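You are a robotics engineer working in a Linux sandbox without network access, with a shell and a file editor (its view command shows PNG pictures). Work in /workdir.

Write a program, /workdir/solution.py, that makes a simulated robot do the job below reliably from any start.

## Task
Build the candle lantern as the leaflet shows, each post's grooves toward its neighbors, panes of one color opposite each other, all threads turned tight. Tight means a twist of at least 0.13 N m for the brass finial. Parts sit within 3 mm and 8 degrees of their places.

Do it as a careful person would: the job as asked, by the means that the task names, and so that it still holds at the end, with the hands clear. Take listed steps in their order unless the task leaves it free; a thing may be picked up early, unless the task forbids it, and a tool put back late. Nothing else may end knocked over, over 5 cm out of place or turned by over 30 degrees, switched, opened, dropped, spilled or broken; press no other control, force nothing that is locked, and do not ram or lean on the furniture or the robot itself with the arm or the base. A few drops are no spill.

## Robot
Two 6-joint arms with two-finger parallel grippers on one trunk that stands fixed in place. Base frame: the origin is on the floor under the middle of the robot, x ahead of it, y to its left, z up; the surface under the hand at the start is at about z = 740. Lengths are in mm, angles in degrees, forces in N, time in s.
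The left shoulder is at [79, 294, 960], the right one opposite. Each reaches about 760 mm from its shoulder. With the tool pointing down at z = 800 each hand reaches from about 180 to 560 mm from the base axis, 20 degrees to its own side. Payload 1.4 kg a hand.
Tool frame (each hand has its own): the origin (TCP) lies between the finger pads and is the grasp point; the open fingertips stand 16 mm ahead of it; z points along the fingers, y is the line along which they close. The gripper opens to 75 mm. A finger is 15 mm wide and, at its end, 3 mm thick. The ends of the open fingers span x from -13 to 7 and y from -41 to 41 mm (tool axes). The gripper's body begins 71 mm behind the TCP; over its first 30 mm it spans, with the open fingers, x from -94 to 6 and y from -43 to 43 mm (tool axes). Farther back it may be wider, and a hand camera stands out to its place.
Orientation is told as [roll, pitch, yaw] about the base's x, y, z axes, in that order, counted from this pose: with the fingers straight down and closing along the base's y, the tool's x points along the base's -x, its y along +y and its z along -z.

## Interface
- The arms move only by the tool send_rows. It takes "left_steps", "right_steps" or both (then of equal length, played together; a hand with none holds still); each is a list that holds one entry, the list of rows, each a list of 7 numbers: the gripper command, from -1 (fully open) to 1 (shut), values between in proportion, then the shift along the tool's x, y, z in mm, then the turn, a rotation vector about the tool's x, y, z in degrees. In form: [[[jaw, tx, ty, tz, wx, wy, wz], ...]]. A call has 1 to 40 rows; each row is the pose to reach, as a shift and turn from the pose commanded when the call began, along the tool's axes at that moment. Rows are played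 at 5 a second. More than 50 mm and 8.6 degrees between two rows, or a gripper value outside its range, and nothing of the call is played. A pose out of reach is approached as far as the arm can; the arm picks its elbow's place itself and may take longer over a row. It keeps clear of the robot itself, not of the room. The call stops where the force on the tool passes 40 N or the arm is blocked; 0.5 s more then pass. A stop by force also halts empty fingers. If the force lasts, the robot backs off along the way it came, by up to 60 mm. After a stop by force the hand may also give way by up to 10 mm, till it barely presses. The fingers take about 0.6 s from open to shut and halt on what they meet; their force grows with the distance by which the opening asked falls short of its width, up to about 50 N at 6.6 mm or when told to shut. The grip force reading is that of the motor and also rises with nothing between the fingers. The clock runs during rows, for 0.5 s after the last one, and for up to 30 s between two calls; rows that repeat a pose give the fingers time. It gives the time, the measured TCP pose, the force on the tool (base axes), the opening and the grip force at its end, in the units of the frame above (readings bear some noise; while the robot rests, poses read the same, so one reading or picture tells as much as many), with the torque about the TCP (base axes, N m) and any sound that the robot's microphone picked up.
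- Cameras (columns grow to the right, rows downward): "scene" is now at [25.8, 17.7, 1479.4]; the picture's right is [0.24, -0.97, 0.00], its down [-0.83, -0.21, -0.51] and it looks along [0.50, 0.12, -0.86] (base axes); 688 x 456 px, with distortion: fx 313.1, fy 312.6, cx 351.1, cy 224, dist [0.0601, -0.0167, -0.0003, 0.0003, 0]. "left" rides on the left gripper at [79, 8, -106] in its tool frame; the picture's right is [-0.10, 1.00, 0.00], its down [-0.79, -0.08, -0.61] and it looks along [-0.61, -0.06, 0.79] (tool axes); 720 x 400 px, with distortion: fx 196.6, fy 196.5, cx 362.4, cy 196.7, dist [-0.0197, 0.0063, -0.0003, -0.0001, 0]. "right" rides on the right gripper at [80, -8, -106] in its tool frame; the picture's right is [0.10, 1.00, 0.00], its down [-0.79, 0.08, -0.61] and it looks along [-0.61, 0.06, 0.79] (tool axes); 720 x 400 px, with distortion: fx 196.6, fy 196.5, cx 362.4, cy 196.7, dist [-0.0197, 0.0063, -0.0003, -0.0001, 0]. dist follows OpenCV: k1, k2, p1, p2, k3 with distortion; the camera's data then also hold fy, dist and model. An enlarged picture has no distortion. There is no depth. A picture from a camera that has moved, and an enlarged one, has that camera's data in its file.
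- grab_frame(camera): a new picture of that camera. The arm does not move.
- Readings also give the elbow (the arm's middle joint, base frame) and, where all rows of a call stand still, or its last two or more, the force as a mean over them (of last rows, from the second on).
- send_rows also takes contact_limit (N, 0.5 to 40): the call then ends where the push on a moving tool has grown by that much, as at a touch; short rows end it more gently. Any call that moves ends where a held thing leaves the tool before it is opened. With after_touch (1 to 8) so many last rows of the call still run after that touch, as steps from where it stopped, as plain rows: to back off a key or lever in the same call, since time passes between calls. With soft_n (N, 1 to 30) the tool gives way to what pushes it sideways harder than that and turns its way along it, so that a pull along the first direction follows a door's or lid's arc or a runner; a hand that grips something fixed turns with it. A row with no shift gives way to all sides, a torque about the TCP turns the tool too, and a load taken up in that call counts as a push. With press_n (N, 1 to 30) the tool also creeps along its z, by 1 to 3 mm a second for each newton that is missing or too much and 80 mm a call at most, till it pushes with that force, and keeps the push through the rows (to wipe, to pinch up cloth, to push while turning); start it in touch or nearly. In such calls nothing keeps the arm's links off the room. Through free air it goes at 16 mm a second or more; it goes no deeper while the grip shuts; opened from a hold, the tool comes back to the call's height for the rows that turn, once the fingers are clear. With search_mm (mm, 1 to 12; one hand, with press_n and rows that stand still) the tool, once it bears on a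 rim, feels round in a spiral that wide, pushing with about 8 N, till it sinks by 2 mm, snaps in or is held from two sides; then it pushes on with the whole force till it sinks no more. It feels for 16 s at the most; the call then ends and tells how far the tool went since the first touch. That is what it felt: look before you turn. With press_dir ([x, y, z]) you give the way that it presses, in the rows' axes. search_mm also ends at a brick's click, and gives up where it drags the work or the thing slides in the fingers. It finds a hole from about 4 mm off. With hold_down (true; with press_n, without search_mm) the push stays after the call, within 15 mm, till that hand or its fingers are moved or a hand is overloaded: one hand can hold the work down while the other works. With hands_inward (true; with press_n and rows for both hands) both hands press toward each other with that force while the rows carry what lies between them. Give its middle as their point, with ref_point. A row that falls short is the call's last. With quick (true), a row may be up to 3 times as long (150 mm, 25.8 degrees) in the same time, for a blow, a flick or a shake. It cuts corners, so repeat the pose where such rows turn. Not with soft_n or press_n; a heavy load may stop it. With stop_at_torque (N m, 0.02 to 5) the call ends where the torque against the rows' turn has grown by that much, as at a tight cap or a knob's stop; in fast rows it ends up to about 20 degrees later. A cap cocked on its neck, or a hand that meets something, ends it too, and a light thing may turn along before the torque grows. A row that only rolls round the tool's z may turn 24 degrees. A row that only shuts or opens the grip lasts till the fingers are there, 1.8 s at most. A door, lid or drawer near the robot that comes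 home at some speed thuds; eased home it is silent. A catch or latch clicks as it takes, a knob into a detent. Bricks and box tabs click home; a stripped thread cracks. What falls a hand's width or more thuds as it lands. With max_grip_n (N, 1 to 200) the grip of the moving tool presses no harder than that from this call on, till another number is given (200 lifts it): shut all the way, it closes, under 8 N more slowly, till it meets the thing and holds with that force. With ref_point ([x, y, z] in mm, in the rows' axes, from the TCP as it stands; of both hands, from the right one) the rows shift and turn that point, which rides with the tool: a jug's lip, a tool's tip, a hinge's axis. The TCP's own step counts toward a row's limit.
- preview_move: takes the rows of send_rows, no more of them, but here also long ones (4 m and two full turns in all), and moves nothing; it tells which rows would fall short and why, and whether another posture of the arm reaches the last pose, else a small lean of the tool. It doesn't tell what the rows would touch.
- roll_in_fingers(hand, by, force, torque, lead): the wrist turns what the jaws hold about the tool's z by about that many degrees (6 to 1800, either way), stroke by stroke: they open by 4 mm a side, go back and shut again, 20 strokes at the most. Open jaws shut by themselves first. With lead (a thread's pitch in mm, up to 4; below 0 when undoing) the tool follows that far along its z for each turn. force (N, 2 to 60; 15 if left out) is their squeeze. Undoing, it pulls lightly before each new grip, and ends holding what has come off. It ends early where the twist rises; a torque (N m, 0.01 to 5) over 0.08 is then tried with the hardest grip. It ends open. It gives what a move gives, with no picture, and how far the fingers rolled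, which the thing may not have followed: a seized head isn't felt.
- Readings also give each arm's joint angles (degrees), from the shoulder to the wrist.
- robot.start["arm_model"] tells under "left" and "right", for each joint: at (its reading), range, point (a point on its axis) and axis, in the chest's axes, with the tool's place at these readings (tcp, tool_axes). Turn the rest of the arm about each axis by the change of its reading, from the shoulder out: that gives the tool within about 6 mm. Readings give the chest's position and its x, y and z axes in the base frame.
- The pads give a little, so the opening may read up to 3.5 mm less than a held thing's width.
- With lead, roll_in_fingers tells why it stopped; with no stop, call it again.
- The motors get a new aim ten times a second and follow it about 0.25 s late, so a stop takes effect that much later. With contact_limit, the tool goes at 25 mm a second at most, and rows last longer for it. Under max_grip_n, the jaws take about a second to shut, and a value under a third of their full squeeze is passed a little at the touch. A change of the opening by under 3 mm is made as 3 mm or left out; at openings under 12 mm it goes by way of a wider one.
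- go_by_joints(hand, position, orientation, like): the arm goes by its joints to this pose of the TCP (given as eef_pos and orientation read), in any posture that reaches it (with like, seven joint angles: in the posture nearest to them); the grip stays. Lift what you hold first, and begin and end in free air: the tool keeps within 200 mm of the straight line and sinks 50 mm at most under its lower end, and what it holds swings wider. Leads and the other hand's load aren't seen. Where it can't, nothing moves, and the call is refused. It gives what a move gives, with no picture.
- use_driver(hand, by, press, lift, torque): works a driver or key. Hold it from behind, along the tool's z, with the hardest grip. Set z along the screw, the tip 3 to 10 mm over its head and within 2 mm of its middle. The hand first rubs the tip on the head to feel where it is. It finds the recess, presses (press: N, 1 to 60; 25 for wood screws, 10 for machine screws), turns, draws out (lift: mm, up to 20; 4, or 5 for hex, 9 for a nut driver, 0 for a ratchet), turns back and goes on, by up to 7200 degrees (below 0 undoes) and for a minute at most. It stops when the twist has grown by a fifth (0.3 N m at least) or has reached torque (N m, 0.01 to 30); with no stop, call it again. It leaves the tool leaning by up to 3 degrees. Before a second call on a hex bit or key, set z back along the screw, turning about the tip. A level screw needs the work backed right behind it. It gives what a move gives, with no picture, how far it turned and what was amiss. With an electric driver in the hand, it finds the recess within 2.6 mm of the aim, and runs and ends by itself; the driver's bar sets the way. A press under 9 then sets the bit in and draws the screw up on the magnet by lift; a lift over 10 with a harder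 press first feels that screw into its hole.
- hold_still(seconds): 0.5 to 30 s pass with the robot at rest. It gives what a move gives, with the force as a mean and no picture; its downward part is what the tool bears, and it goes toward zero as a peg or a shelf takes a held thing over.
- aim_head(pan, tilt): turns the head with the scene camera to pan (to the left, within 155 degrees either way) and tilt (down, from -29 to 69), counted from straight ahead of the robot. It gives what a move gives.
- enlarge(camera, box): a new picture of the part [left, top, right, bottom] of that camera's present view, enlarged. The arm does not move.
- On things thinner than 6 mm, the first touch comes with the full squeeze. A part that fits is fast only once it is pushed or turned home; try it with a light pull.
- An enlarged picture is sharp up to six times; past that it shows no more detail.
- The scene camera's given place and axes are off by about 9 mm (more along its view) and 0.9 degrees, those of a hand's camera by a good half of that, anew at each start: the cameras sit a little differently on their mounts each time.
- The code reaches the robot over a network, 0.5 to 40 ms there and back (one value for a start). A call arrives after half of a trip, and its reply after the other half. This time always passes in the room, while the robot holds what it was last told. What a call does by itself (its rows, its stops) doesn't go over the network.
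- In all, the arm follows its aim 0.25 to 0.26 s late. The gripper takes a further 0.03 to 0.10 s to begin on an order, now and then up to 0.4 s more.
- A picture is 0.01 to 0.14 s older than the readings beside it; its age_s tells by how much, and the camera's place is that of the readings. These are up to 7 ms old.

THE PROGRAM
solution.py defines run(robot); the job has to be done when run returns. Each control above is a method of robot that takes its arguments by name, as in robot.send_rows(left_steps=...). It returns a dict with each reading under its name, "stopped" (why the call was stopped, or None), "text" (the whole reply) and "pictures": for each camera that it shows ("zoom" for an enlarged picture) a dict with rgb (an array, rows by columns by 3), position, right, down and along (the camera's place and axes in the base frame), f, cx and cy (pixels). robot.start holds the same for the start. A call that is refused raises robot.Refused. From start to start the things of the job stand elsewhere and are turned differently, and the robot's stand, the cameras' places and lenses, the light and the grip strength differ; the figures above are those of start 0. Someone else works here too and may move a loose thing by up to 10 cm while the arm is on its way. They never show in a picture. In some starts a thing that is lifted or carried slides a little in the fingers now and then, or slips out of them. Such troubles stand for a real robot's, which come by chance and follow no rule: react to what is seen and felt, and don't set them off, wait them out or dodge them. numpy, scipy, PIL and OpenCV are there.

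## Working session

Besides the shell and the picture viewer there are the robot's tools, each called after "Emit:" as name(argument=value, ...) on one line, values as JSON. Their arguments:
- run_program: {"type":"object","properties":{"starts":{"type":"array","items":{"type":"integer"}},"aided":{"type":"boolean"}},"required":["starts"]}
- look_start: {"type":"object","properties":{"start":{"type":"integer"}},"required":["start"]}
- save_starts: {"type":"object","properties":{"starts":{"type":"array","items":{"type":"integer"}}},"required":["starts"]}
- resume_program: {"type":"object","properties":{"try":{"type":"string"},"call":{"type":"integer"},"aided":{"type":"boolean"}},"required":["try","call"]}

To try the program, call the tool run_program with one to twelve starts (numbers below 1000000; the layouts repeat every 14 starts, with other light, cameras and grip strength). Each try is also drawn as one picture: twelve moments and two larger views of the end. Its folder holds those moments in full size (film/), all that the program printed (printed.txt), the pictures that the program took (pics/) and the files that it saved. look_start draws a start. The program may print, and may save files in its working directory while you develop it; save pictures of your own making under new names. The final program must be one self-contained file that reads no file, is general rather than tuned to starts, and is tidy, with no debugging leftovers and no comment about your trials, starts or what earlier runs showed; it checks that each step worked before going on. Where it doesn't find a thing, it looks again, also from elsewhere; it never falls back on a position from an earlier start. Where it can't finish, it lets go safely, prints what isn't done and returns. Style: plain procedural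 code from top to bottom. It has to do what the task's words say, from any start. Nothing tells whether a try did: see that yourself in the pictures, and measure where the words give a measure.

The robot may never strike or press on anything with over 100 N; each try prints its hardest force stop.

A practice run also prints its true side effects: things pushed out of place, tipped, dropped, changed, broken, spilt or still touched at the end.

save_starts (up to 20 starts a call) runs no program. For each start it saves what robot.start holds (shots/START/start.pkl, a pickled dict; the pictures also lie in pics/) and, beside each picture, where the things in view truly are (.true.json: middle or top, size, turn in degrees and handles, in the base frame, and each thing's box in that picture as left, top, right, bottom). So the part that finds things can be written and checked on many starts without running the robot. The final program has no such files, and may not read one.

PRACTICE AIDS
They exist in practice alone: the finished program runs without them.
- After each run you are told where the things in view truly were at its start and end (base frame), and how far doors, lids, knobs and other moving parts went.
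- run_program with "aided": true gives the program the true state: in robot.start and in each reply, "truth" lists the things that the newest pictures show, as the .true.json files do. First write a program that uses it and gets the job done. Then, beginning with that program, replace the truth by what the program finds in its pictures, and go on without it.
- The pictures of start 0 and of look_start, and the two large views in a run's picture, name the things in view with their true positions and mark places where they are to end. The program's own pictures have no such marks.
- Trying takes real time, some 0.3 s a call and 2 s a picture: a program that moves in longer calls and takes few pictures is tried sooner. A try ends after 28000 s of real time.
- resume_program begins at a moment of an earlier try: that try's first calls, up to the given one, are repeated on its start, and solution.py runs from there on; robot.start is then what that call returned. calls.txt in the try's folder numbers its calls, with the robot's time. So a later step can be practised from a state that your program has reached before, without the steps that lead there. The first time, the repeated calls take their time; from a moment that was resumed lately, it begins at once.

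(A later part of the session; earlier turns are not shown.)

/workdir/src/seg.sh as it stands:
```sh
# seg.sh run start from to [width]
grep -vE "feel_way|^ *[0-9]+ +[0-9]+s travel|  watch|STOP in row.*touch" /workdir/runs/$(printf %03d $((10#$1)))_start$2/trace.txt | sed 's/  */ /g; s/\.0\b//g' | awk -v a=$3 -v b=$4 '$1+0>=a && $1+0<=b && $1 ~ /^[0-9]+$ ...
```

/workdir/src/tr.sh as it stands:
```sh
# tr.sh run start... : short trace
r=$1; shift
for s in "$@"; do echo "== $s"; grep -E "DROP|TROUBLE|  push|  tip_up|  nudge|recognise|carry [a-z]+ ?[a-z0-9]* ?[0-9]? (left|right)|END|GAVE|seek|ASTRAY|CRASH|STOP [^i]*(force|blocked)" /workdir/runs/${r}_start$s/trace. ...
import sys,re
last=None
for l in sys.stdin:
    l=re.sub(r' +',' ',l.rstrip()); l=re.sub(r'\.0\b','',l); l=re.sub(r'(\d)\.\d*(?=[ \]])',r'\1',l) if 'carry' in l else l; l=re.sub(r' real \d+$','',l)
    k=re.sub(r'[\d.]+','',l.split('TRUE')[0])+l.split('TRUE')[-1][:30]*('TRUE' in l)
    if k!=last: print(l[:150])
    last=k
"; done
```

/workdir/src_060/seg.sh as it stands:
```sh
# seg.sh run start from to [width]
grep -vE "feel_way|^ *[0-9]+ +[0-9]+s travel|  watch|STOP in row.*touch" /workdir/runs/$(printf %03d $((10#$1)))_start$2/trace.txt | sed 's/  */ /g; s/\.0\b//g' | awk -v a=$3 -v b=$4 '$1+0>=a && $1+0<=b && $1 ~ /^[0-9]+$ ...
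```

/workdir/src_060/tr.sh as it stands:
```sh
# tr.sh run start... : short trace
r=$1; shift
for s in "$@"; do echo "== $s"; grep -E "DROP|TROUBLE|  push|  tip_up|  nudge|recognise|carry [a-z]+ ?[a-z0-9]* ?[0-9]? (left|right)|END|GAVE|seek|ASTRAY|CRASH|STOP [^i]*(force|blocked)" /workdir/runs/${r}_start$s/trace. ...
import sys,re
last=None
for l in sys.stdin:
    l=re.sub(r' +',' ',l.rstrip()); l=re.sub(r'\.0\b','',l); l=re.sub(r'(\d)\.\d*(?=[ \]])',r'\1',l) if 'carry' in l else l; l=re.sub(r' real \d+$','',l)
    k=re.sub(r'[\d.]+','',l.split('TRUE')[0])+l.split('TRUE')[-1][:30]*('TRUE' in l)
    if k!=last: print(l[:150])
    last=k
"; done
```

```bash
cd /workdir; grep -A14 CRASH runs/061_start148/trace.txt | head -40; sh src/tr.sh 061 148 | tail -20
```

```text
1172 1593s   persist CRASH Traceback (most recent call last):
  File "solution.py", line 3090, in g
    r = f(*a, **k)
  File "solution.py", line 3213, in persist
    try: _persist(step, *a)
         ~~~~~~~~^^^^^^^^^^
  File "solution.py", line 3006, in persist
    if not (finish_carrying() or tidy_up() or step(*arguments)):
                                 ~~~~~~~^^
  File "solution.py", line 2996, in tidy_up
    return any(set_aside(body) or nudge(body) for body in standing() if body.fallen and body.kind not in PANES)
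  File "solution.py", line 2996, in <genexpr>
    return any(set_aside(body) or nudge(body) for body in standing() if body.fallen and body.kind not in PANES)
               ~~~~~~~~~^^^^^^
  File "solution.py", line 2798, in set_aside
 567 778s carry pane 0 left tilt 60 cost 3 to [-50 0 20 -0 -0 -90]
 628 846s carry pane 0 left tilt 40 cost 1 to [ 50 -0 20 -0 -0 -90]
 673 902s carry rack left tilt 50 cost 4 to [ 636 163 740 -0 -0 -173]
 690 926s carry pane 1 left tilt 45 cost 1 to [-50 0 20 -0 -0 -90]
 701 940s DROP pane 1 [635.9 179.9 747.8]
 716 954s carry pane 1 left tilt 45 cost 0 to [-50 0 20 -0 -0 -90]
 762 1002s carry pane 2 left tilt 40 cost 0 to [ 0 50 20 0 0 0]
 806 1057s carry pane 3 left tilt 50 cost 1 to [ -0 -50 20 0 0 -0]
 868 1123s carry rack left tilt 50 cost 2 to [ 709 120 740 -0 -0 -137]
 885 1146s carry frame right tilt 30 cost 1 to [ 0 0 139 0 0 0]
 898 1173s DROP frame [412.4 -19.5 915. ]
 924 1205s recognise frame True [418.6 -19.5 893.8] lean 7 fallen None score 1.41 TRUE []
 947 1240s recognise frame False TRUE []
 955 1252s recognise frame True [414.4 -20.2 900. ] lean 3 fallen None score 1.28 TRUE []
 978 1288s recognise frame True [418.7 -19.6 894.3] lean 7 fallen None score 1.29 TRUE []
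1001 1322s recognise frame True [413. -20.5 896.7] lean 7 fallen None score 0.92 TRUE []
1116 1495s recognise frame False TRUE []
1124 1506s recognise frame True [421.3 -20.3 889.6] lean 4 fallen None score 0.91 TRUE []
1172 1593s persist CRASH Traceback (most recent call last):
1172 1593s END real 1803 cpu 257 MB 469
```

```bash
cd /workdir; grep -A24 CRASH runs/061_start148/trace.txt | tail -12; sh src/seg.sh 061 148 885 1172 160 | grep -v "look " | head -70; cat src/p8x_push.py
```

```text
                                 ~~~~~~~^^
  File "solution.py", line 2996, in tidy_up
    return any(set_aside(body) or nudge(body) for body in standing() if body.fallen and body.kind not in PANES)
  File "solution.py", line 2996, in <genexpr>
    return any(set_aside(body) or nudge(body) for body in standing() if body.fallen and body.kind not in PANES)
               ~~~~~~~~~^^^^^^
  File "solution.py", line 2798, in set_aside
    outward = unit((places - [min(map(shoulder, SIDE), key=lambda s: length(s - p)) for p in places]) * (1, 1, 0))
                    ~~~~~~~^~~~~~~~~~~~~~~~~~~~~~~~~~~~~~~~~~~~~~~~~~~~~~~~~~~~~~~~~~~~~~~~~~~~~~~~~
ValueError: operands could not be broadcast together with shapes (0,3) (0,) 

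1172 1593s END real 1803 cpu 257 MB 469
 885 1146s persist fit_parts 
 885 1146s carry frame right tilt 30 cost 1.8 to [ 0. 0. 139. 0. 0. 0.] real 1335
 896 1166s take width 31.1
 898 1173s DROP frame [412.4 -19.5 915. ]
 901 1177s travel TROUBLE the frame slipped out of the fingers
 901 1177s carry TROUBLE the frame slipped out of the fingers
 901 1177s regroup None 
 916 1185s find_lost scene [('frame', [])]
 916 1185s likeliest frame 1 [2.52, 2.15, 1.94, 1.83, 1.82, 1.79, 1.64, 1.61] [425. -18. 887. 5.] [453. -24. 843. 13.] [406. -20. 902. 14.]
 924 1205s likeliest frame 3 [1.42, 1.02, 0.99, 0.78] [418. -19. 894. 7.] [399. -21. 907. 17.] [433. -27. 873. 27.]
 924 1205s recognise frame True [418.6 -19.5 893.8] lean 7 fallen None score 1.41 TRUE []
 926 1220s regroup None 
 939 1221s find_lost scene [('frame', [])]
 939 1221s likeliest frame 1 [2.5, 2.15, 2.12, 1.93, 1.88, 1.85, 1.78, 1.68] [426. -20. 882. 4.] [454. -23. 842. 11.] [416. -19. 894. 65.]
 947 1240s likeliest frame 3 [1.23, 0.74, 0.71, 0.68] [415. -20. 895. 9.] [420. -55. 876. 72.] [425. -15. 872. 19.]
 947 1240s recognise frame False TRUE []
 955 1252s likeliest frame 3 [1.25, 0.77, 0.69, 0.65] [415. -21. 899. 5.] [428. -28. 864. 36.] [406. -41. 897. 57.]
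 955 1252s recognise frame True [414.4 -20.2 900. ] lean 3 fallen None score 1.28 TRUE []
 957 1267s regroup None 
 970 1268s find_lost scene [('frame', [])]
 970 1268s likeliest frame 1 [2.52, 2.16, 2.1, 1.85, 1.8, 1.74, 1.73, 1.65] [425. -18. 887. 5.] [454. -24. 842. 11.] [425. -19. 879. 63.]
 978 1288s likeliest frame 3 [1.28, 0.83, 0.8, 0.78] [420. -19. 892. 8.] [403. -21. 910. 15.] [435. -30. 876. 34.]
 978 1288s recognise frame True [418.7 -19.6 894.3] lean 7 fallen None score 1.29 TRUE []
 980 1302s regroup None 
 993 1303s find_lost scene [('frame', [])]
 993 1303s likeliest frame 1 [2.49, 2.07, 1.99, 1.69, 1.68, 1.61, 1.58, 1.52] [426. -19. 886. 6.] [410. -20. 904. 12.] [449. -31. 846. 11.]
1001 1322s likeliest frame 3 [0.96, 0.62, 0.62, 0.48] [415. -20. 895. 8.] [427. -19. 871. 14.] [398. -20. 912. 27.]
1001 1322s recognise frame True [413. -20.5 896.7] lean 7 fallen None score 0.92 TRUE []
1003 1336s regroup None 
1016 1338s find_lost scene [('frame', [])]
1016 1338s likeliest frame 1 [2.5, 2.14, 2.07, 2, 1.87, 1.75, 1.7, 1.54] [426. -20. 882. 4.] [453. -24. 843. 12.] [416. -19. 893. 63.]
1024 1358s likeliest frame 3 [1.05, 0.79, 0.68, 0.52] [420. -20. 892. 6.] [403. -21. 909. 17.] [424. -17. 870. 33.]
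1024 1358s recognise frame True [419.2 -19.7 892.6] lean 7 fallen None score 1.02 TRUE []
1026 1373s regroup None 
1039 1374s find_lost scene [('frame', [])]
1039 1374s likeliest frame 1 [2.49, 1.93, 1.88, 1.87, 1.85, 1.72, 1.57, 1.52] [425. -19. 887. 6.] [455. -22. 840. 8.] [438. -27. 864. 19.]
1047 1393s likeliest frame 3 [0.93, 0.65, 0.62, 0.51] [422. -21. 889. 5.] [403. -22. 906. 16.] [430. -24. 861. 33.]
1047 1393s recognise frame True [421.5 -20.2 888.9] lean 5 fallen None score 0.92 TRUE []
1049 1407s regroup None 
1062 1408s find_lost scene [('frame', [])]
1062 1408s likeliest frame 1 [2.43, 2.06, 2.04, 1.96, 1.68, 1.65, 1.61, 1.59] [426. -19. 885. 2.] [412. -20. 904. 14.] [451. -23. 845. 15.]
1070 1428s likeliest frame 3 [1.42, 1, 0.94, 0.88] [419. -22. 893. 6.] [436. -26. 869. 21.] [408. -21. 912. 24.]
1070 1428s recognise frame True [417.8 -21.2 894.7] lean 3 fallen None score 1.37 TRUE []
1072 1444s regroup None 
1085 1445s find_lost scene [('frame', [])]
1085 1445s likeliest frame 1 [2.54, 2.04, 2.02, 1.83, 1.67, 1.64, 1.64, 1.56] [425. -18. 887. 5.] [416. -18. 894. 66.] [410. -20. 906. 13.]
1093 1463s likeliest frame 3 [1.01, 0.64, 0.6, 0.55] [419. -20. 894. 8.] [407. -19. 916. 19.] [424. -19. 871. 47.]
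1093 1463s recognise frame True [418.5 -20.2 894.2] lean 7 fallen None score 0.94 TRUE []
1095 1476s regroup None 
1108 1478s find_lost scene [('frame', [])]
1108 1478s likeliest frame 1 [2.43, 2.02, 1.92, 1.8, 1.7, 1.65, 1.64, 1.58] [426. -19. 885. 2.] [410. -19. 907. 13.] [419. -18. 886. 62.]
1116 1495s likeliest frame 3 [1.26, 1, 0.82, 0.76] [421. -23. 891. 7.] [404. -21. 907. 13.] [433. -38. 874. 7.]
1116 1495s recognise frame False TRUE []
1124 1506s likeliest frame 3 [0.94, 0.69, 0.49, 0.47] [421. -20. 889. 5.] [407. -19. 909. 20.] [408. -22. 924. 33.]
1124 1506s recognise frame True [421.3 -20.3 889.6] lean 4 fallen None score 0.91 TRUE []
1126 1521s regroup None 
1139 1522s find_lost scene [('frame', [])]
1139 1522s likeliest frame 1 [2.52, 2.05, 1.96, 1.94, 1.71, 1.58, 1.46, 1.42] [425. -19. 886. 5.] [451. -23. 845. 15.] [409. -17. 905. 18.]
1147 1542s likeliest frame 3 [1.2, 0.75, 0.69, 0.63] [414. -20. 896. 8.] [407. -20. 918. 24.] [413. -45. 895. 9.]
1147 1542s recognise frame True [412.4 -20.4 897.6] lean 7 fallen None score 1.12 TRUE []
1149 1558s regroup None 
1162 1559s find_lost scene [('frame', [])]
1162 1559s likeliest frame 1 [2.44, 2.17, 1.87, 1.8, 1.78, 1.65, 1.64, 1.5] [423. -19. 887. 4.] [453. -23. 843. 12.] [440. -30. 860. 21.]
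1170 1578s likeliest frame 3 [1.08, 0.68, 0.6, 0.58] [412. -20. 897. 9.] [429. -18. 878. 5.] [403. -21. 919. 7.]
1170 1578s recognise frame True [413.1 -20.5 897.7] lean 7 fallen None score 1.04 TRUE []
1172 1593s persist CRASH Traceback (most recent call last):
1172 1593s END real 1803 cpu 257 MB 469
# ---------------------------------------------------------------- pushing parts that cannot be gripped

FINGERTIPS = at_height(rectangle(5.5, 2.8, -.5), 16)
PUSHING = (tool(np.zeros(3), ALL_ROUND[::2, None, None], np.arange(0., 61, 15)[:, None])
           @ pose(axes=about(AHEAD, np.array([0., 20, -20])))).reshape(-1, 4, 4)
SKIM = 1.3


def floor_room(bodies):
    """A map of how far each square mm of the table is from these bodies; negative within them."""
    taken = (relief(bodies) > TABLE).astype(np.uint8)
    return cv2.distanceTransform(1 - taken, cv2.DIST_L2, 3) - cv2.distanceTransform(taken, cv2.DIST_L2, 3)


def awkwardness(points):
    """A cost for places on the table that are hard to reach, or near its edge."""
    beyond = np.maximum(np.abs(distance_to_arms(points) - 380) - 130, 0) + np.maximum(250 - points[..., 0], 0)
    return beyond / 40 + np.maximum(45 - room_on_table(points), 0) / 5


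def plan_push(body, points):
    """The best hand and its poses for leading the shut fingertips through these points; None if there is no way."""
    tips = apply(PUSHING, FINGERTIPS)
    lowest = tips[..., 2:] < tips[..., 2:].min(1, keepdims=True) + .5
    paths = pose(points - ((tips * lowest).sum(1) / lowest.sum(1))[:, None]) @ PUSHING[:, None]
    hover, best = max(top_of(host_of(body)) - points[0, 2], 20) + 30, None
    whole = np.concatenate([raised(paths[:, :1], hover * np.array([1, .6, .3, 0])), paths[:, :0:-2], raised(paths[:, -1:], hover * np.array([.5, 1]))], 1)
    for hand in SIDE:
        mover, before, after = hand_bulk(hand, 0), surroundings(hand, [], []), surroundings(hand, [body], [])
        costs = strain(hand, whole) + (180 - lean_of(PUSHING)) / 30
        for g in np.argsort(costs)[:60]:
            if costs[g] >= (best.cost if best else np.inf):
                break
            joints = joints_for(hand, raised(whole[g], 3))
            gap = min(clearance(hand, joints[:4], mover, before, 10).min(), clearance(hand, joints[4:], mover, after, 10).min())
            if gap > 2 and costs[g] + (10 - gap) / 5 < (best.cost if best else np.inf):
                best = Record(hand=hand, path=paths[g], hover=hover, on_table=points[0, 2] < TABLE + 3, cost=costs[g] + (10 - gap) / 5)
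    return best


def touch_down(hand, body, T):
    """Lowers the fingertips from above until they touch the table, which they should in the pose T. Gives the error."""
    slide_to(hand, raised(T, 35))
    if feel_way(hand, raised(T, 8), 5, 6) > 3 or feel_way(hand, raised(T, -6), 1.5, 3) > 9.5:
        raise Trouble('something is in the way of the fingers at the %s' % body.name, body)
    return hand_pose(hand)[2, 3] - T[2, 3]


def push(body, plan, move):
    """Pushes a part with the shut fingertips, by which it should make this move, and looks where it has got to."""
    hand, planned = plan.hand, middle_of(body.kind, where(body))
    park(OTHER[hand])
    set_jaws(hand, 0, max_grip_n=20)
    travel(hand, joints_for(hand, raised(plan.path[0], plan.hover)))
    look(hand, body)
    path = pose(middle_of(body.kind, where(body)) - planned) @ plan.path
    if plan.on_table:
        path = raised(path, touch_down(hand, body, raised(path[0], -SKIM)))
    else:
        reach_down(hand, body, path[0], plan.hover)
    stopped = play(hand, joints_for(hand, np.concatenate([path[:1]] + [between(a, b, 5) for a, b in zip(path, path[1:])])), contact_limit=8)
    slide_to(hand, pose(3 * unit((path[-2] - path[-1])[:3, 3])) @ aim_of(hand))
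    slide_to(hand, raised(aim_of(hand), plan.hover), 10)
    body.local = move @ body.local
    if lies_flat(body) and not stopped:
        with suppress(Trouble):
            return look(hand, body)
    lose(body)
    if not inspect(body, body.last):
        raise Trouble('the %s is not where it was pushed' % body.name)


def nudge(body):
    """Pushes a part straight out into the open, off whatever it lies on. Gives whether there was a way."""
    others, options = standing_but([body]), []
    heights, room = relief(others), floor_room(others)
    skin, middle, steps = skin_points([body]), middle_of(body.kind, where(body)), np.arange(0., 160, 5)
    for way in about(UP, ALL_ROUND) @ AHEAD:
        moved = skin + steps[:, None, None] * way
        clashes = (moved[..., 2] < on_map(heights, moved) - 4).sum(1)
        costs = steps / 120 + awkwardness(middle + steps[:, None] * way) + (40 - np.clip(on_map(room, moved).min(1), -25, 40)) / 12
        costs += 100 * (np.maximum.accumulate(clashes) > clashes[0] + 2) + 100 * (steps < 25)
        rolling = body.fallen * (body.kind in ROUND) * (1 - abs(where(body)[:3, 2] @ way))
        distance, across = steps[costs.argmin()], np.cross(UP, way)
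        for aside in np.linspace(-.7, .7, 5) * np.abs((skin - middle) @ across).max():
            strip = skin[np.abs((skin - middle) @ across - aside) < 5]
            if costs.min() < 100 and len(strip):
                points = middle + aside * across + way * (((strip - middle) @ way).min() + np.linspace(-13, distance - 4, 9)[:, None])
                points[:, 2] = max(on_map(heights, points).max() + SKIM, strip[:, 2].min() - 4)
                if points[0, 2] < strip[:, 2].max() - 3:
                    options.append((costs.min() + abs(aside) / 25 + rolling + world.random.uniform(), points, pose(distance * way)))
    for _, points, move in sorted(options, key=lambda option: option[0])[:40]:
        plan = plan_push(body, points)
        if plan:
            push(body, plan, move)
            return True
    return False
```

```bash
cd /workdir; sh src/tr.sh 061 144 | cut -c1-140 | head -40; cat src/fake.py; sed -n 1,143p src/x_dev.py | cut -c1-220
```

```text
== 144
 88 115s carry frame right tilt 10 cost 4 to [ 546 -332 740 0 0 140]
 107 148s carry base left tilt 20 cost 0 to [300 0 740 -0 -0 -90]
 119 169s DROP base [543.4 212.7 800.9]
 148 206s recognise base True [542.7 211.3 819. ] lean 0 None score 1.86 TRUE []
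 150 223s carry base left tilt 20 cost 0 to [300 0 740 0 0 180]
 161 240s ASTRAY [ 6.1 -7.6 4.2 1. 1. -0.6] [ 14.6 37.9 65.5 62.5 78.3 -38.8] [ 14.8 37.4 67.6 62.4 78.2 -38.2] ["left joints allow a turn a
 162 241s ASTRAY [ 6.1 -7.6 4.2 1. 1. -0.6] [ 14.6 37.9 65.5 62.5 78.3 -38.8] [ 14.8 37.4 67.6 62.4 78.2 -38.2] []
 164 250s ASTRAY [10. -8.4 7.1 2.2 1.7 -0.9] [-78.1 -14. 103.1 61.9 95. 5.2] [-77.9 -14.1 105.3 61.3 92.8 6.4] ["left joints allow a turn ab
 165 251s ASTRAY [10.1 -8.4 7. 2.2 1.8 -0.9] [-78.1 -14. 103.1 61.9 95. 5.2] [-77.9 -14. 105.2 61.4 92.7 6.4] []
 177 254s carry base left tilt 20 cost 0 to [300 0 740 0 0 180]
 179 266s ASTRAY [18. 2.2 14.9 0.3 2.2 -0.2] [59.6 20.7 91.8 49. 96. 13.3] [59.2 20.6 96.2 46.7 95.2 13.4] ["left joints allow a turn about 
 180 267s ASTRAY [18.2 2.1 14.6 0.3 2.2 -0.2] [59.6 20.7 91.8 49. 96. 13.3] [59.3 20.6 96.3 46.7 95.2 13.4] []
 188 277s carry base right tilt 20 cost 0 to [300 0 740 0 0 180]
 209 313s carry cup left tilt 25 cost 2 to [ 0 0 16 0 0 45]
 222 338s DROP cup [368.5 59. 934.1]
 250 371s recognise cup True [393.1 10.9 749. ] lean 0 None score 2.07 TRUE []
 252 386s carry cup right tilt 40 cost 3 to [ 300 -188 740 0 0 -75]
 253 390s travel TROUBLE no free way for the right arm
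 253 390s take TROUBLE no free way for the right arm
 265 395s carry cup right tilt 35 cost 4 to [ 300 -188 740 0 0 -75]
 266 402s travel TROUBLE no free way for the right arm
 266 402s take TROUBLE no free way for the right arm
 278 406s carry cup right tilt 35 cost 4 to [ 300 -188 740 0 0 -75]
 279 412s travel TROUBLE no free way for the right arm
 279 412s take TROUBLE no free way for the right arm
 291 417s carry cup right tilt 35 cost 4 to [ 300 -188 740 0 0 -75]
 292 423s travel TROUBLE no free way for the right arm
 292 423s take TROUBLE no free way for the right arm
 304 428s carry cup right tilt 35 cost 4 to [ 300 -188 740 0 0 -75]
 305 434s travel TROUBLE no free way for the right arm
 305 434s take TROUBLE no free way for the right arm
 317 439s carry cup right tilt 35 cost 4 to [ 300 -188 740 0 0 -75]
 318 445s travel TROUBLE no free way for the right arm
 318 445s take TROUBLE no free way for the right arm
 330 450s carry cup right tilt 35 cost 4 to [ 300 -188 740 0 0 -75]
 331 456s travel TROUBLE no free way for the right arm
 331 456s take TROUBLE no free way for the right arm
 343 461s carry cup right tilt 35 cost 4 to [ 300 -188 740 0 0 -75]
 344 468s travel TROUBLE no free way for the right arm
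import pickle, json, glob
def lib(extra=''):
    src = ''.join(open(f).read() for f in sorted(glob.glob('/workdir/src/p[0-9]*.py'))) + open('/workdir/src/x_dev.py').read() + extra
    open('/tmp/lib.py', 'w').write(src); return compile(src, '/tmp/lib.py', 'exec')
class Fake:
    "kinematic stand-in for the robot"
    class Refused(Exception): pass
    def __init__(s, n, g):
        s.g = g; s.start = pickle.load(open(f'/workdir/shots/{n}/start.pkl', 'rb')); s.r = {k: v for k, v in s.start.items() if k != 'pictures'}
        s.start['truth'] = json.load(open(f'/workdir/shots/{n}/pics/000_scene.true.json'))['things']; s.rows = 0
    def send_rows(s, **k):
        g = s.g; np = g['np']
        for h in ('left', 'right'):
            if h + '_steps' in k:
                rows = np.array(k[h + '_steps'][0]); s.rows += len(rows); P = g['from_six'](np.vstack([np.zeros(6), rows[:, 1:]])); d = g['to_six'](g['inverse'](P[:-1]) @ P[1:])
                m = 3 if k.get('quick') else 1
                assert g['length'](d[:, :3]).max() < 50 * m and g['length'](d[:, 3:]).max() < 8.6 * m
                T = g['world'].arms[h].aim @ P[-1]
                s.r[h + '_eef_pos'] = T[:3, 3].tolist(); s.r[h + '_orientation'] = g['Rotation'].from_matrix(T[:3, :3] @ g['FINGERS_DOWN']).as_euler('xyz', degrees=True).tolist()
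                s.r[h + '_grip_width'] = (1 - rows[-1, 0]) * 37.5 if rows[-1, 0] < 1 else getattr(s, 'grip', 0); s.r['clock'] += .5 + .2 * len(rows)
        return dict(s.r, stopped=None)
import sys; sys.path.insert(0, '/workdir/dev')
from vw import sheet
import cv2, numpy as np
np.set_printoptions(precision=2, suppress=True, linewidth=170)
def load(run, start):
    d = pickle.load(open(f'/workdir/runs/{run:03d}_start{start}/log.pkl', 'rb'))
    for p in d['log']: p['rgb'] = cv2.imdecode(p['rgb'], 1)
    return d
class Rec:
    def __init__(s, d): s.start = d['start']
class Crop:
    "serves scene enlargements from logged 6x tiles"
    class Refused(Exception): pass
    def __init__(s, d, g):
        s.g = g; L = d['log']; s.T = [p for p in L if p['tag'] == 'tile']; s.r = dict(L[0]['r']); s.start = dict(d['start'], **s.r); s.full = L[0]; s.n = 0
        s.truth = max([p['truth'] for p in L[:25]], key=len)
    def aim_head(s, **k): return s.r
    hold_still = aim_head
    def enlarge(s, camera, box):
        s.n += 1; lens = s.g['world'].lenses[camera]; u = (np.reshape(box, (2, 2)) - lens.centre) / lens.f; u = np.array([[u[i, 0], u[j, 1]] for i in (0, 1) for j in (0, 1)])
        u = u / (1 + lens.k1 * (u ** 2).sum(1, keepdims=True) * .9); lo, hi = u.min(0), u.max(0); f = min(np.array([688, 452]) / (hi - lo)); c = np.array([344, 226]) - (lo + hi) / 2 * f
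        im = np.zeros((452, 688, 3), np.uint8)
        for t in [s.full] + s.T:
            k = f / t['f']; src = cv2.GaussianBlur(t['rgb'], (0, 0), .35 / k) if k < .7 else t['rgb']
            cv2.warpAffine(src, np.array([[k, 0, c[0] - k * t['cx']], [0, k, c[1] - k * t['cy']]]), (688, 452), im, borderMode=cv2.BORDER_TRANSPARENT)
        return dict(pictures=dict(zoom=dict(s.full, rgb=im, f=f, cx=c[0], cy=c[1])))


# ---- dev hooks
import pickle, time, os
cv2.setNumThreads(1)
np.set_printoptions(precision=1, suppress=True, linewidth=200)
LOG = []; STATES = {}; DEV = Record(calls=0, t0=time.time(), pics=[], out=None)
def say(*a):
    if DEV.out: DEV.out.write('%4d %4.0fs ' % (DEV.calls, world.reply['clock']) + ' '.join(map(str, a)) + '\n'); DEV.out.flush()
def state():
    return pickle.dumps(dict(bodies={n: (b.kind, b.local, b.parent and b.parent.name, {k: v for k, v in vars(b).items() if k not in ('hints', 'name', 'kind', 'local', 'parent', 'shape')}) for n, b in world.bodies.items()
        arms={h: {k: (vars(v) if k == 'errors' else v) for k, v in vars(a).items() if k not in ('body', 'grip')} for h, a in world.arms.items()},
        lenses={c: vars(l) for c, l in world.lenses.items()}, reply={a: v for a, v in world.reply.items() if a not in ('pictures', 'text', 'truth')},
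        rest={k: v for k, v in vars(world).items() if k not in ('bodies', 'arms', 'lenses', 'reply', 'robot', 'last', 'note', 'truth')}))
def restore(s):
    s = pickle.loads(s); world.bodies = {}; vars(world).update(s['rest']); world.reply = s['reply']; world.lenses = {c: Record(**l) for c, l in s['lenses'].items()}
    for n, (k, T, p, x) in s['bodies'].items(): vars(add_body(n, k, T)).update(x)
    for n, (k, T, p, x) in s['bodies'].items(): world.bodies[n].parent = p and world.bodies[p]
    world.arms = {h: Record(**dict(a, errors=Record(**a['errors'])), body=world.bodies[h + ' hand'], grip=world.bodies[h + ' grip']) for h, a in s['arms'].items()}
    note_readings()
_command = command
def command(name, **k):
    r = _command(name, **k); DEV.calls += 1
    if DEV.calls > getattr(DEV, 'last_call', 1e9): raise KeyError('enough')
    if 'truth' in r:
        fresh = r['truth']; world.truth = fresh + [t for t in getattr(world, 'truth', []) if DEV.calls - t.get('call', 0) < 6 and all(t['centre'] != u['centre'] for u in fresh)]
        for t in fresh: t['call'] = DEV.calls
    if name == 'enlarge':
        p = r['pictures']['zoom']; DEV.pics.append(dict({a: p[a] for a in ('f', 'cx', 'cy', 'position', 'right', 'down', 'along')}, cam=k['camera'], rgb=cv2.imencode('.jpg', p['rgb'], [1, 93])[1]))
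    else:
        snd = [l for l in r['text'].splitlines() if not l.startswith(('left_', 'right_', 'clock', 'chest', 'head', 'stopped')) and 'joints allow' not in l]
        if r['stopped'] or snd: say('   STOP', (r['stopped'] or '').split('(')[0][8:] + 'touch' if 'as was asked' in (r['stopped'] or '') else r['stopped'], snd or '', *[world.arms[h].force for h in SIDE if h + '_steps' 
    return r
def traced(name, before=None, after=None, keep=False):
    f = globals()[name]
    def g(*a, **k):
        if before: say(name, *before(*a, **k))
        st, n, calls = keep and state(), len(DEV.pics), DEV.calls
        try:
            r = f(*a, **k)
            if after: say('  ' + name, *after(r, *a, **k))
            return r
        except Trouble as t:
            say('  ' + name, 'TROUBLE', t); raise
        except MISHAPS as t:
            import traceback; say('  ' + name, 'CRASH', traceback.format_exc()); raise
        finally:
            if keep: LOG.append(dict(f=name, call=calls, args=[getattr(x, 'name', x if isinstance(x, str) else None) for x in a], state=st, pics=DEV.pics[n:], after=state()))
    globals()[name] = g
def dev_look(r, hand, subject):
    res = DEV.fit; arm = world.arms[hand]; load = load_of(hand); o = [hand[0], 'n%d' % len(r)]
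    for b in {id(x): x for x in (load, subject and lineage(subject)[-1], subject) if x}.values(): o.append('%s %.2f/%d' % (b.name, res.share.get(b.name, -1), res.count.get(b.name, -1)))
    o += ['drift %.1f/%.1f' % tuple(length(to_six(inverse(tool_at0(hand)) @ hand_pose(hand)).reshape(2, 3))), 'off %.1f' % length(read_pose(hand)[:3, 3] - arm.aim[:3, 3])]
    if load: o += ['slide', to_six(arm.grip.local)]
    if load and getattr(DEV, 'goal', None): o += ['miss', miss_of(load, DEV.goal[0].parent, DEV.goal[1])]
    elif subject: o += ['at', to_six(subject.local)]
    return o
_fit = fit
def fit(*a, **k):
    r = _fit(*a, **k)
    if not getattr(DEV, 'quiet', 0): DEV.fit = r
    return r
_sound_height = sound_height
def sound_height(*a, **k):
    DEV.quiet = 1
    try: return _sound_height(*a, **k)
    finally: DEV.quiet = 0
def tool_at0(hand): return arm_errors(hand, world.arms[hand].errors.values).root @ chain(hand, world.arms[hand].joints)[0]
def dev_carry(body, goal, plan):
    DEV.goal = (goal, plan.target); STATES[DEV.calls] = state()
    return body.name, plan.hand, 'tilt %.0f cost %.1f' % (np.degrees(np.arccos(np.clip(-plan.grasp[2, 2], -1, 1))), plan.cost), 'to', to_six(plan.target), 'real %d' % (time.time() - DEV.t0)
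def dev_start():
    DEV.out = open('trace.txt', 'w')
    traced('look', None, dev_look, True); traced('carry', dev_carry); traced('regroup', lambda s: (s and s.name, STATES.__setitem__(DEV.calls, state()) or ''))
    traced('find', None, lambda r, p, b: (b.name, spot(b), '%.2f' % DEV.fit.overall)); traced('watch', None, lambda r, h, p, a, q=None, ignore=(): (h, 'dist %.0f along %.2f' % (length(spot(world.bodies[h]) - p.mean(0)), 
    traced('feel_way', None, lambda r, h, T, s, l: ('left %.1f' % r, world.arms[h].force)); traced('take', None, lambda r, b, p: ('width', world.arms[p.hand].opening))
    traced('calibrate', None, lambda r, h: (world.arms[h].errors.values,)); traced('travel'); traced('felt_twist', None, lambda r, h, n: ('%.2f' % r, 'grip', world.reply[h + '_finger_force'])); traced('screw_down', lambd
    traced('persist', lambda step, *a: (step.__name__, STATES.__setitem__(DEV.calls, state()) or ''))
    for n, a in globals().get('MORE', {}).items(): traced(n, *a)
TRUTH = {}
def pack(p): return dict(robot=p.robot, cam=p.camera.name, f=p.f, cx=p.centre[0], cy=p.centre[1], rgb=cv2.imencode('.jpg', np.clip(p.rgb, 0, 255).astype(np.uint8), [1, 93])[1])
def true_near(body):
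    key = {'candle': 'pillar', 'post': 'grooved', 'finial': 'finial'}.get(body.kind, body.kind)
    c = [t for t in getattr(world, 'truth', []) if key in t['name'] and 'holder' not in t['name'] and (key != 'cup' or 'pillar' not in t['name'])]
    m = middle_of(body.kind, where(body)) if found(body) else None
    c = [t for t in c if t['tilt'] > 4] or c if m is None else sorted(c, key=lambda t: length(m - t['centre']))[:1]
    return [(t['centre'], t['yaw'], t['tilt']) for t in c]
def hunt_hooks():
    global recognise, find_lost, likeliest
    r0, f0, l0 = recognise, find_lost, likeliest
    def likeliest(pictures, body, *a):
        DEV.guesses = g = l0(pictures, body, *a)
        say('   likeliest', body.name, len(pictures), g.scores.round(2).tolist(), *[np.append(middle_of(body.kind, T), lean_of(T)).round() for T in g.poses[:3]]); return g
    def recognise(pictures, body, T, least):
        e = dict(f='recognise', call=DEV.calls, body=body.name, T=T, state=state(), pics=[pack(p) for p in pictures], truth=getattr(world, 'truth', None)); LOG.append(e)
        r = r0(pictures, body, T, least); e['after'] = state()
        say('  recognise', body.name, r, *([middle_of(body.kind, where(body)), 'lean %.0f' % lean_of(where(body)), 'fallen' * int(body.fallen), body.parent and body.parent.name, 'score %.2f' % DEV.guesses.score(where(bod
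    def find_lost(picture, lost, *a):
        LOG.append(dict(f='find_lost', call=DEV.calls, lost=[b.name for b in lost], state=state(), pics=[pack(picture)], truth=getattr(world, 'truth', None)))
        say('  find_lost', picture.camera.name, [(b.name, true_near(b)) for b in lost if not found(b)]); f0(picture, lost, *a)
def dump():
    STATES[DEV.calls] = state()
    pickle.dump(dict(log=LOG, states=STATES), open('log.pkl', 'wb')); import resource; say('END real %d cpu %d MB %d' % (time.time() - DEV.t0, time.process_time(), resource.getrusage(0).ru_maxrss // 1024))
_astray = astray
def astray(hand, aim, give):
    r = _astray(hand, aim, give)
    if r: say('   ASTRAY', to_six(inverse(aim) @ read_pose(hand)), solve_joints(hand, aim), world.arms[hand].readings, [l for l in world.reply['text'].splitlines() if not l.startswith(('left_', 'right_', 'clock', 'chest'
    return r
_run = run
def run(robot):
    dev_start()
    try: _run(robot)
    except Exception as e:
        import traceback; say('CRASH', traceback.format_exc()); print('CRASH', repr(e)[:200])
    finally: dump()
def from_truth(t):
    g = lambda n: [x for x in t if n in x['name']]
    at = lambda x, z=0: upright([x['centre'][0], x['centre'][1], TABLE + z], x['yaw'])
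    for n in ('base', 'frame', 'cup', 'pillar'):
        for x in g(n): add_body(n.replace('pillar', 'candle'), n.replace('pillar', 'candle'), at(x))
    for i, x in enumerate(g('finial')): add_body('finial %d' % i, 'finial', at(x))
    for n, par, z in (('grooved', 'holder', 12), ('pane', 'rack', 8)):
        if not g(n): continue
        p = add_body(par, par, upright([*np.mean([x['centre'] for x in g(n)], 0)[:2], TABLE], g(n)[0]['yaw']))
        for i, x in enumerate(g(n)):
            k = 'post' if n == 'grooved' else x['name']
            b = add_body('%s %d' % (k, i), k, at(x, z)); attach(b, p)
            if z == 8: y = min(SLOTS, key=lambda y: abs(y - b.local[1, 3])); b.local = pose((0, y, 8), about([1, 0, 0], -2.2 * np.sign(b.local[1, 3] - y)))
def draw(picture, bodies=None, scale=1, pixels=4):
    im = cv2.resize(np.clip(picture.rgb, 0, 255).astype(np.uint8), None, fx=scale, fy=scale, interpolation=cv2.INTER_CUBIC); faces = blockers(picture)
    for b in bodies or things():
        seen, n = edges_in(picture, b, faces, pixels)
        for x, y in np.round((project(picture, seen) + .5) * scale - .5).astype(int): im[y, x] = (0, 255, 255) if 'teal' not in b.kind else (255, 0, 0)
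    return im
def shot(name, points, cams=('left', 'right', 'scene'), pad=16):
    for c in cams:
        if c == 'scene' or in_view(c, hand_pose(c), points).any():
            cv2.imwrite('shot_%s_%s.jpg' % (name, c), draw(snap(c, points, pad), standing())[..., ::-1])
def truth_of(key): return [(t['centre'], t['yaw'], t['tilt']) for t in getattr(world, 'truth', []) if key in t['name']]
def pl(b): return np.append(middle_of(b.kind, where(b)), [np.degrees(np.angle(as_numbers(where(b))[1] ** 2)) / 2, lean_of(where(b))]) if found(b) else None
MORE = dict(push=(lambda b, p, m: (b.name, p.hand, 'cost %.1f' % p.cost, pl(b), '->', middle_of(b.kind, m @ where(b)), 'turn %.0f' % yaw_of(m), STATES.__setitem__(DEV.calls, state()) or ''), lambda r, b, p, m: (pl(b), tr
            tip_up=(lambda p, q: (q.hand, 'cost %.1f' % q.cost, misfit(q, *as_numbers(where(p))), STATES.__setitem__(DEV.calls, state()) or ''), lambda r, p, q: (pl(p), true_near(p))),
            touch_down=(None, lambda r, *a: ('%.1f' % r,)), nudge=(lambda b: (b.name, pl(b)), lambda r, b: (r,)))
```

```bash
cd /workdir; sh src/seg.sh 061 144 107 190 260 | grep -v "likeliest" | head -40
```

```text
 107 148s look r n2 frame 0.99/688 drift 1.3/0.1 off 0.3 at [ 546.3 -331.8 740. 0. 0. 139.9]
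 107 148s carry base left tilt 20 cost 0.1 to [300. 0. 740. -0. -0. -90.] real 168
 113 159s look l n2 base 0.93/842 drift 0.9/0.1 off 2.1 at [553.1 211.7 740. -0. 0. -97.9]
 118 166s take width 4.3
 119 169s DROP base [543.4 212.7 800.9]
 122 173s travel TROUBLE the base slipped out of the fingers
 122 173s carry TROUBLE the base slipped out of the fingers
 122 173s regroup None 
 140 184s find_lost scene [('base', [])]
 148 206s recognise base True [542.7 211.3 819. ] lean 0 None score 1.86 TRUE []
 150 223s carry base left tilt 20 cost 0.1 to [300. 0. 740. 0. 0. 180.] real 248
 155 230s look l n2 base 0.94/742 drift 1.1/0.1 off 1.3 at [542.6 211.2 740. 0. 0. 170.4]
 160 237s take width 4.3
 161 240s ASTRAY [ 6.1 -7.6 4.2 1. 1. -0.6] [ 14.6 37.9 65.5 62.5 78.3 -38.8] [ 14.8 37.4 67.6 62.4 78.2 -38.2] ["left joints allow a turn about the tool's z of: [80, -160]"]
 162 241s ASTRAY [ 6.1 -7.6 4.2 1. 1. -0.6] [ 14.6 37.9 65.5 62.5 78.3 -38.8] [ 14.8 37.4 67.6 62.4 78.2 -38.2] []
 162 241s carry TROUBLE the left arm was stopped: it fell short
 162 241s regroup None 
 164 250s ASTRAY [10. -8.4 7.1 2.2 1.7 -0.9] [-78.1 -14. 103.1 61.9 95. 5.2] [-77.9 -14.1 105.3 61.3 92.8 6.4] ["left joints allow a turn about the tool's z of: [130, -120]"]
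 165 251s ASTRAY [10.1 -8.4 7. 2.2 1.8 -0.9] [-78.1 -14. 103.1 61.9 95. 5.2] [-77.9 -14. 105.2 61.4 92.7 6.4] []
 177 254s carry base left tilt 20 cost 0.4 to [300. 0. 740. 0. 0. 180.] real 289
 179 266s ASTRAY [18. 2.2 14.9 0.3 2.2 -0.2] [59.6 20.7 91.8 49. 96. 13.3] [59.2 20.6 96.2 46.7 95.2 13.4] ["left joints allow a turn about the tool's z of: [130, -110]"]
 180 267s ASTRAY [18.2 2.1 14.6 0.3 2.2 -0.2] [59.6 20.7 91.8 49. 96. 13.3] [59.3 20.6 96.3 46.7 95.2 13.4] []
 188 277s look l n2 base 0.91/567 drift 1/0.1 off 1.3 at [ 282.6 9.1 740. 0. -0. -169.9]
 188 277s carry base right tilt 20 cost 0.1 to [300. 0. 740. 0. 0. 180.] real 310
```

```bash
cd /workdir; grep -n "refused" runs/061_start145/trace.txt | head -2 | cut -c1-200; n=$(grep "refused" runs/061_start145/trace.txt | head -1 | awk '{print $1}'); sh src/seg.sh 061 145 $((n-75)) $((n+1)) 220 | grep -v likeliest | head -40
```

```text
228: 591  931s   travel TROUBLE the robot refused: row 1 steps farther than a row can; nothing moved
229: 592  937s   travel TROUBLE the robot refused: row 1 steps farther than a row can; nothing moved
 521 852s look l n3 candle 0.79/110 base 0.91/857 drift 1.2/0.2 off 0.6 slide [ 0.2 -0.1 -0.2 0.2 -149.9 0.3] miss [ 0. -0.1 29.2 0.1 -0.4 0. ]
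 527 856s look l n3 candle 0.87/92 base 0.92/778 drift 1/0.3 off 0.7 slide [ -0. -0.2 -0.3 0.3 -150.3 0.6] miss [-1.2 0.4 18.9 -0. 0.2 -0. ]
 533 860s look l n3 candle 0.89/88 base 0.91/779 drift 2.3/0.3 off 0.6 slide [ 0.2 -0. 0.1 0.1 -150.1 0.5] miss [ 0.1 0.1 19.5 0.1 -0.1 -0. ]
 539 864s look l n3 candle 0.90/62 base 0.89/783 drift 2/0.3 off 0.1 slide [ 0. 0. 0.1 0.4 -150.1 0.5] miss [-0.1 0.6 6.2 0.2 -0. 0. ]
 546 872s look l n3 base 0.92/978 candle 0.92/152 drift 2.1/0.4 off 0.8 at [ 0.6 0.6 19.3 0.5 0.6 -165.1]
 546 872s persist fit_posts 
 546 872s carry post 2 right tilt 30 cost 0.9 to [-50. -50. 15. 0. 0. 0.] real 962
 552 882s look r n2 holder 0.90/280 post 2 0.95/353 drift 0.5/0.1 off 1.2 at [25. 0. 11.8 0. 0. 0. ]
 557 889s take width 19.5
 559 891s DROP post 2 [ 534.8 -116.2 777.2]
 562 895s carry TROUBLE the right arm was stopped: the held thing left the tool
 562 895s regroup None 
 574 906s carry post 2 right tilt 30 cost 0.3 to [-50. -50. 15. 0. 0. 0.] real 1006
 583 924s look r n3 post 2 0.70/661 base 0.81/712 drift 1.4/0.3 off 2 slide [ 1.6 -0.5 3.9 0.7 -148.5 -1.6] miss [ 3.4 11.8 149.1 3.3 -2.7 -1.4]
 589 928s look r n3 post 2 0.59/691 base 0.81/701 drift 2.4/0.4 off 2.5 slide [ 1.3 -0.2 5.4 -0.5 -146.6 -0.9] miss [ 3.8 12.6 143.3 2.7 -3.1 -0.4]
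 590 930s STOP stopped in row 2 (right hand): the held thing left the tool; the commanded pose is now the measured one ['heard: thud'] [-0.2 0.1 -0.2]
 590 930s carry TROUBLE the post 2 slipped out of the fingers
 590 930s regroup None 
 591 931s STOP None ['heard: thud, thud, thud'] [-0.2 -0.3 0.9]
 591 931s travel TROUBLE the robot refused: row 1 steps farther than a row can; nothing moved
 592 937s travel TROUBLE the robot refused: row 1 steps farther than a row can; nothing moved
 592 937s resurvey TROUBLE the robot refused: row 1 steps farther than a row can; nothing moved
 592 937s regroup TROUBLE the robot refused: row 1 steps farther than a row can; nothing moved
 592 937s regroup None 
 592 937s travel TROUBLE the robot refused: row 1 steps farther than a row can; nothing moved
 592 937s travel TROUBLE the robot refused: row 1 steps farther than a row can; nothing moved
 592 937s resurvey TROUBLE the robot refused: row 1 steps farther than a row can; nothing moved
 592 937s regroup TROUBLE the robot refused: row 1 steps farther than a row can; nothing moved
 592 937s regroup None 
 592 937s travel TROUBLE the robot refused: row 1 steps farther than a row can; nothing moved
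 592 937s travel TROUBLE the robot refused: row 1 steps farther than a row can; nothing moved
 592 937s resurvey TROUBLE the robot refused: row 1 steps farther than a row can; nothing moved
 592 937s regroup TROUBLE the robot refused: row 1 steps farther than a row can; nothing moved
 592 937s regroup None 
 592 937s travel TROUBLE the robot refused: row 1 steps farther than a row can; nothing moved
 592 937s travel TROUBLE the robot refused: row 1 steps farther than a row can; nothing moved
 592 937s resurvey TROUBLE the robot refused: row 1 steps farther than a row can; nothing moved
 592 937s regroup TROUBLE the robot refused: row 1 steps farther than a row can; nothing moved
 592 937s regroup None 
 592 937s travel TROUBLE the robot refused: row 1 steps farther than a row can; nothing moved
```

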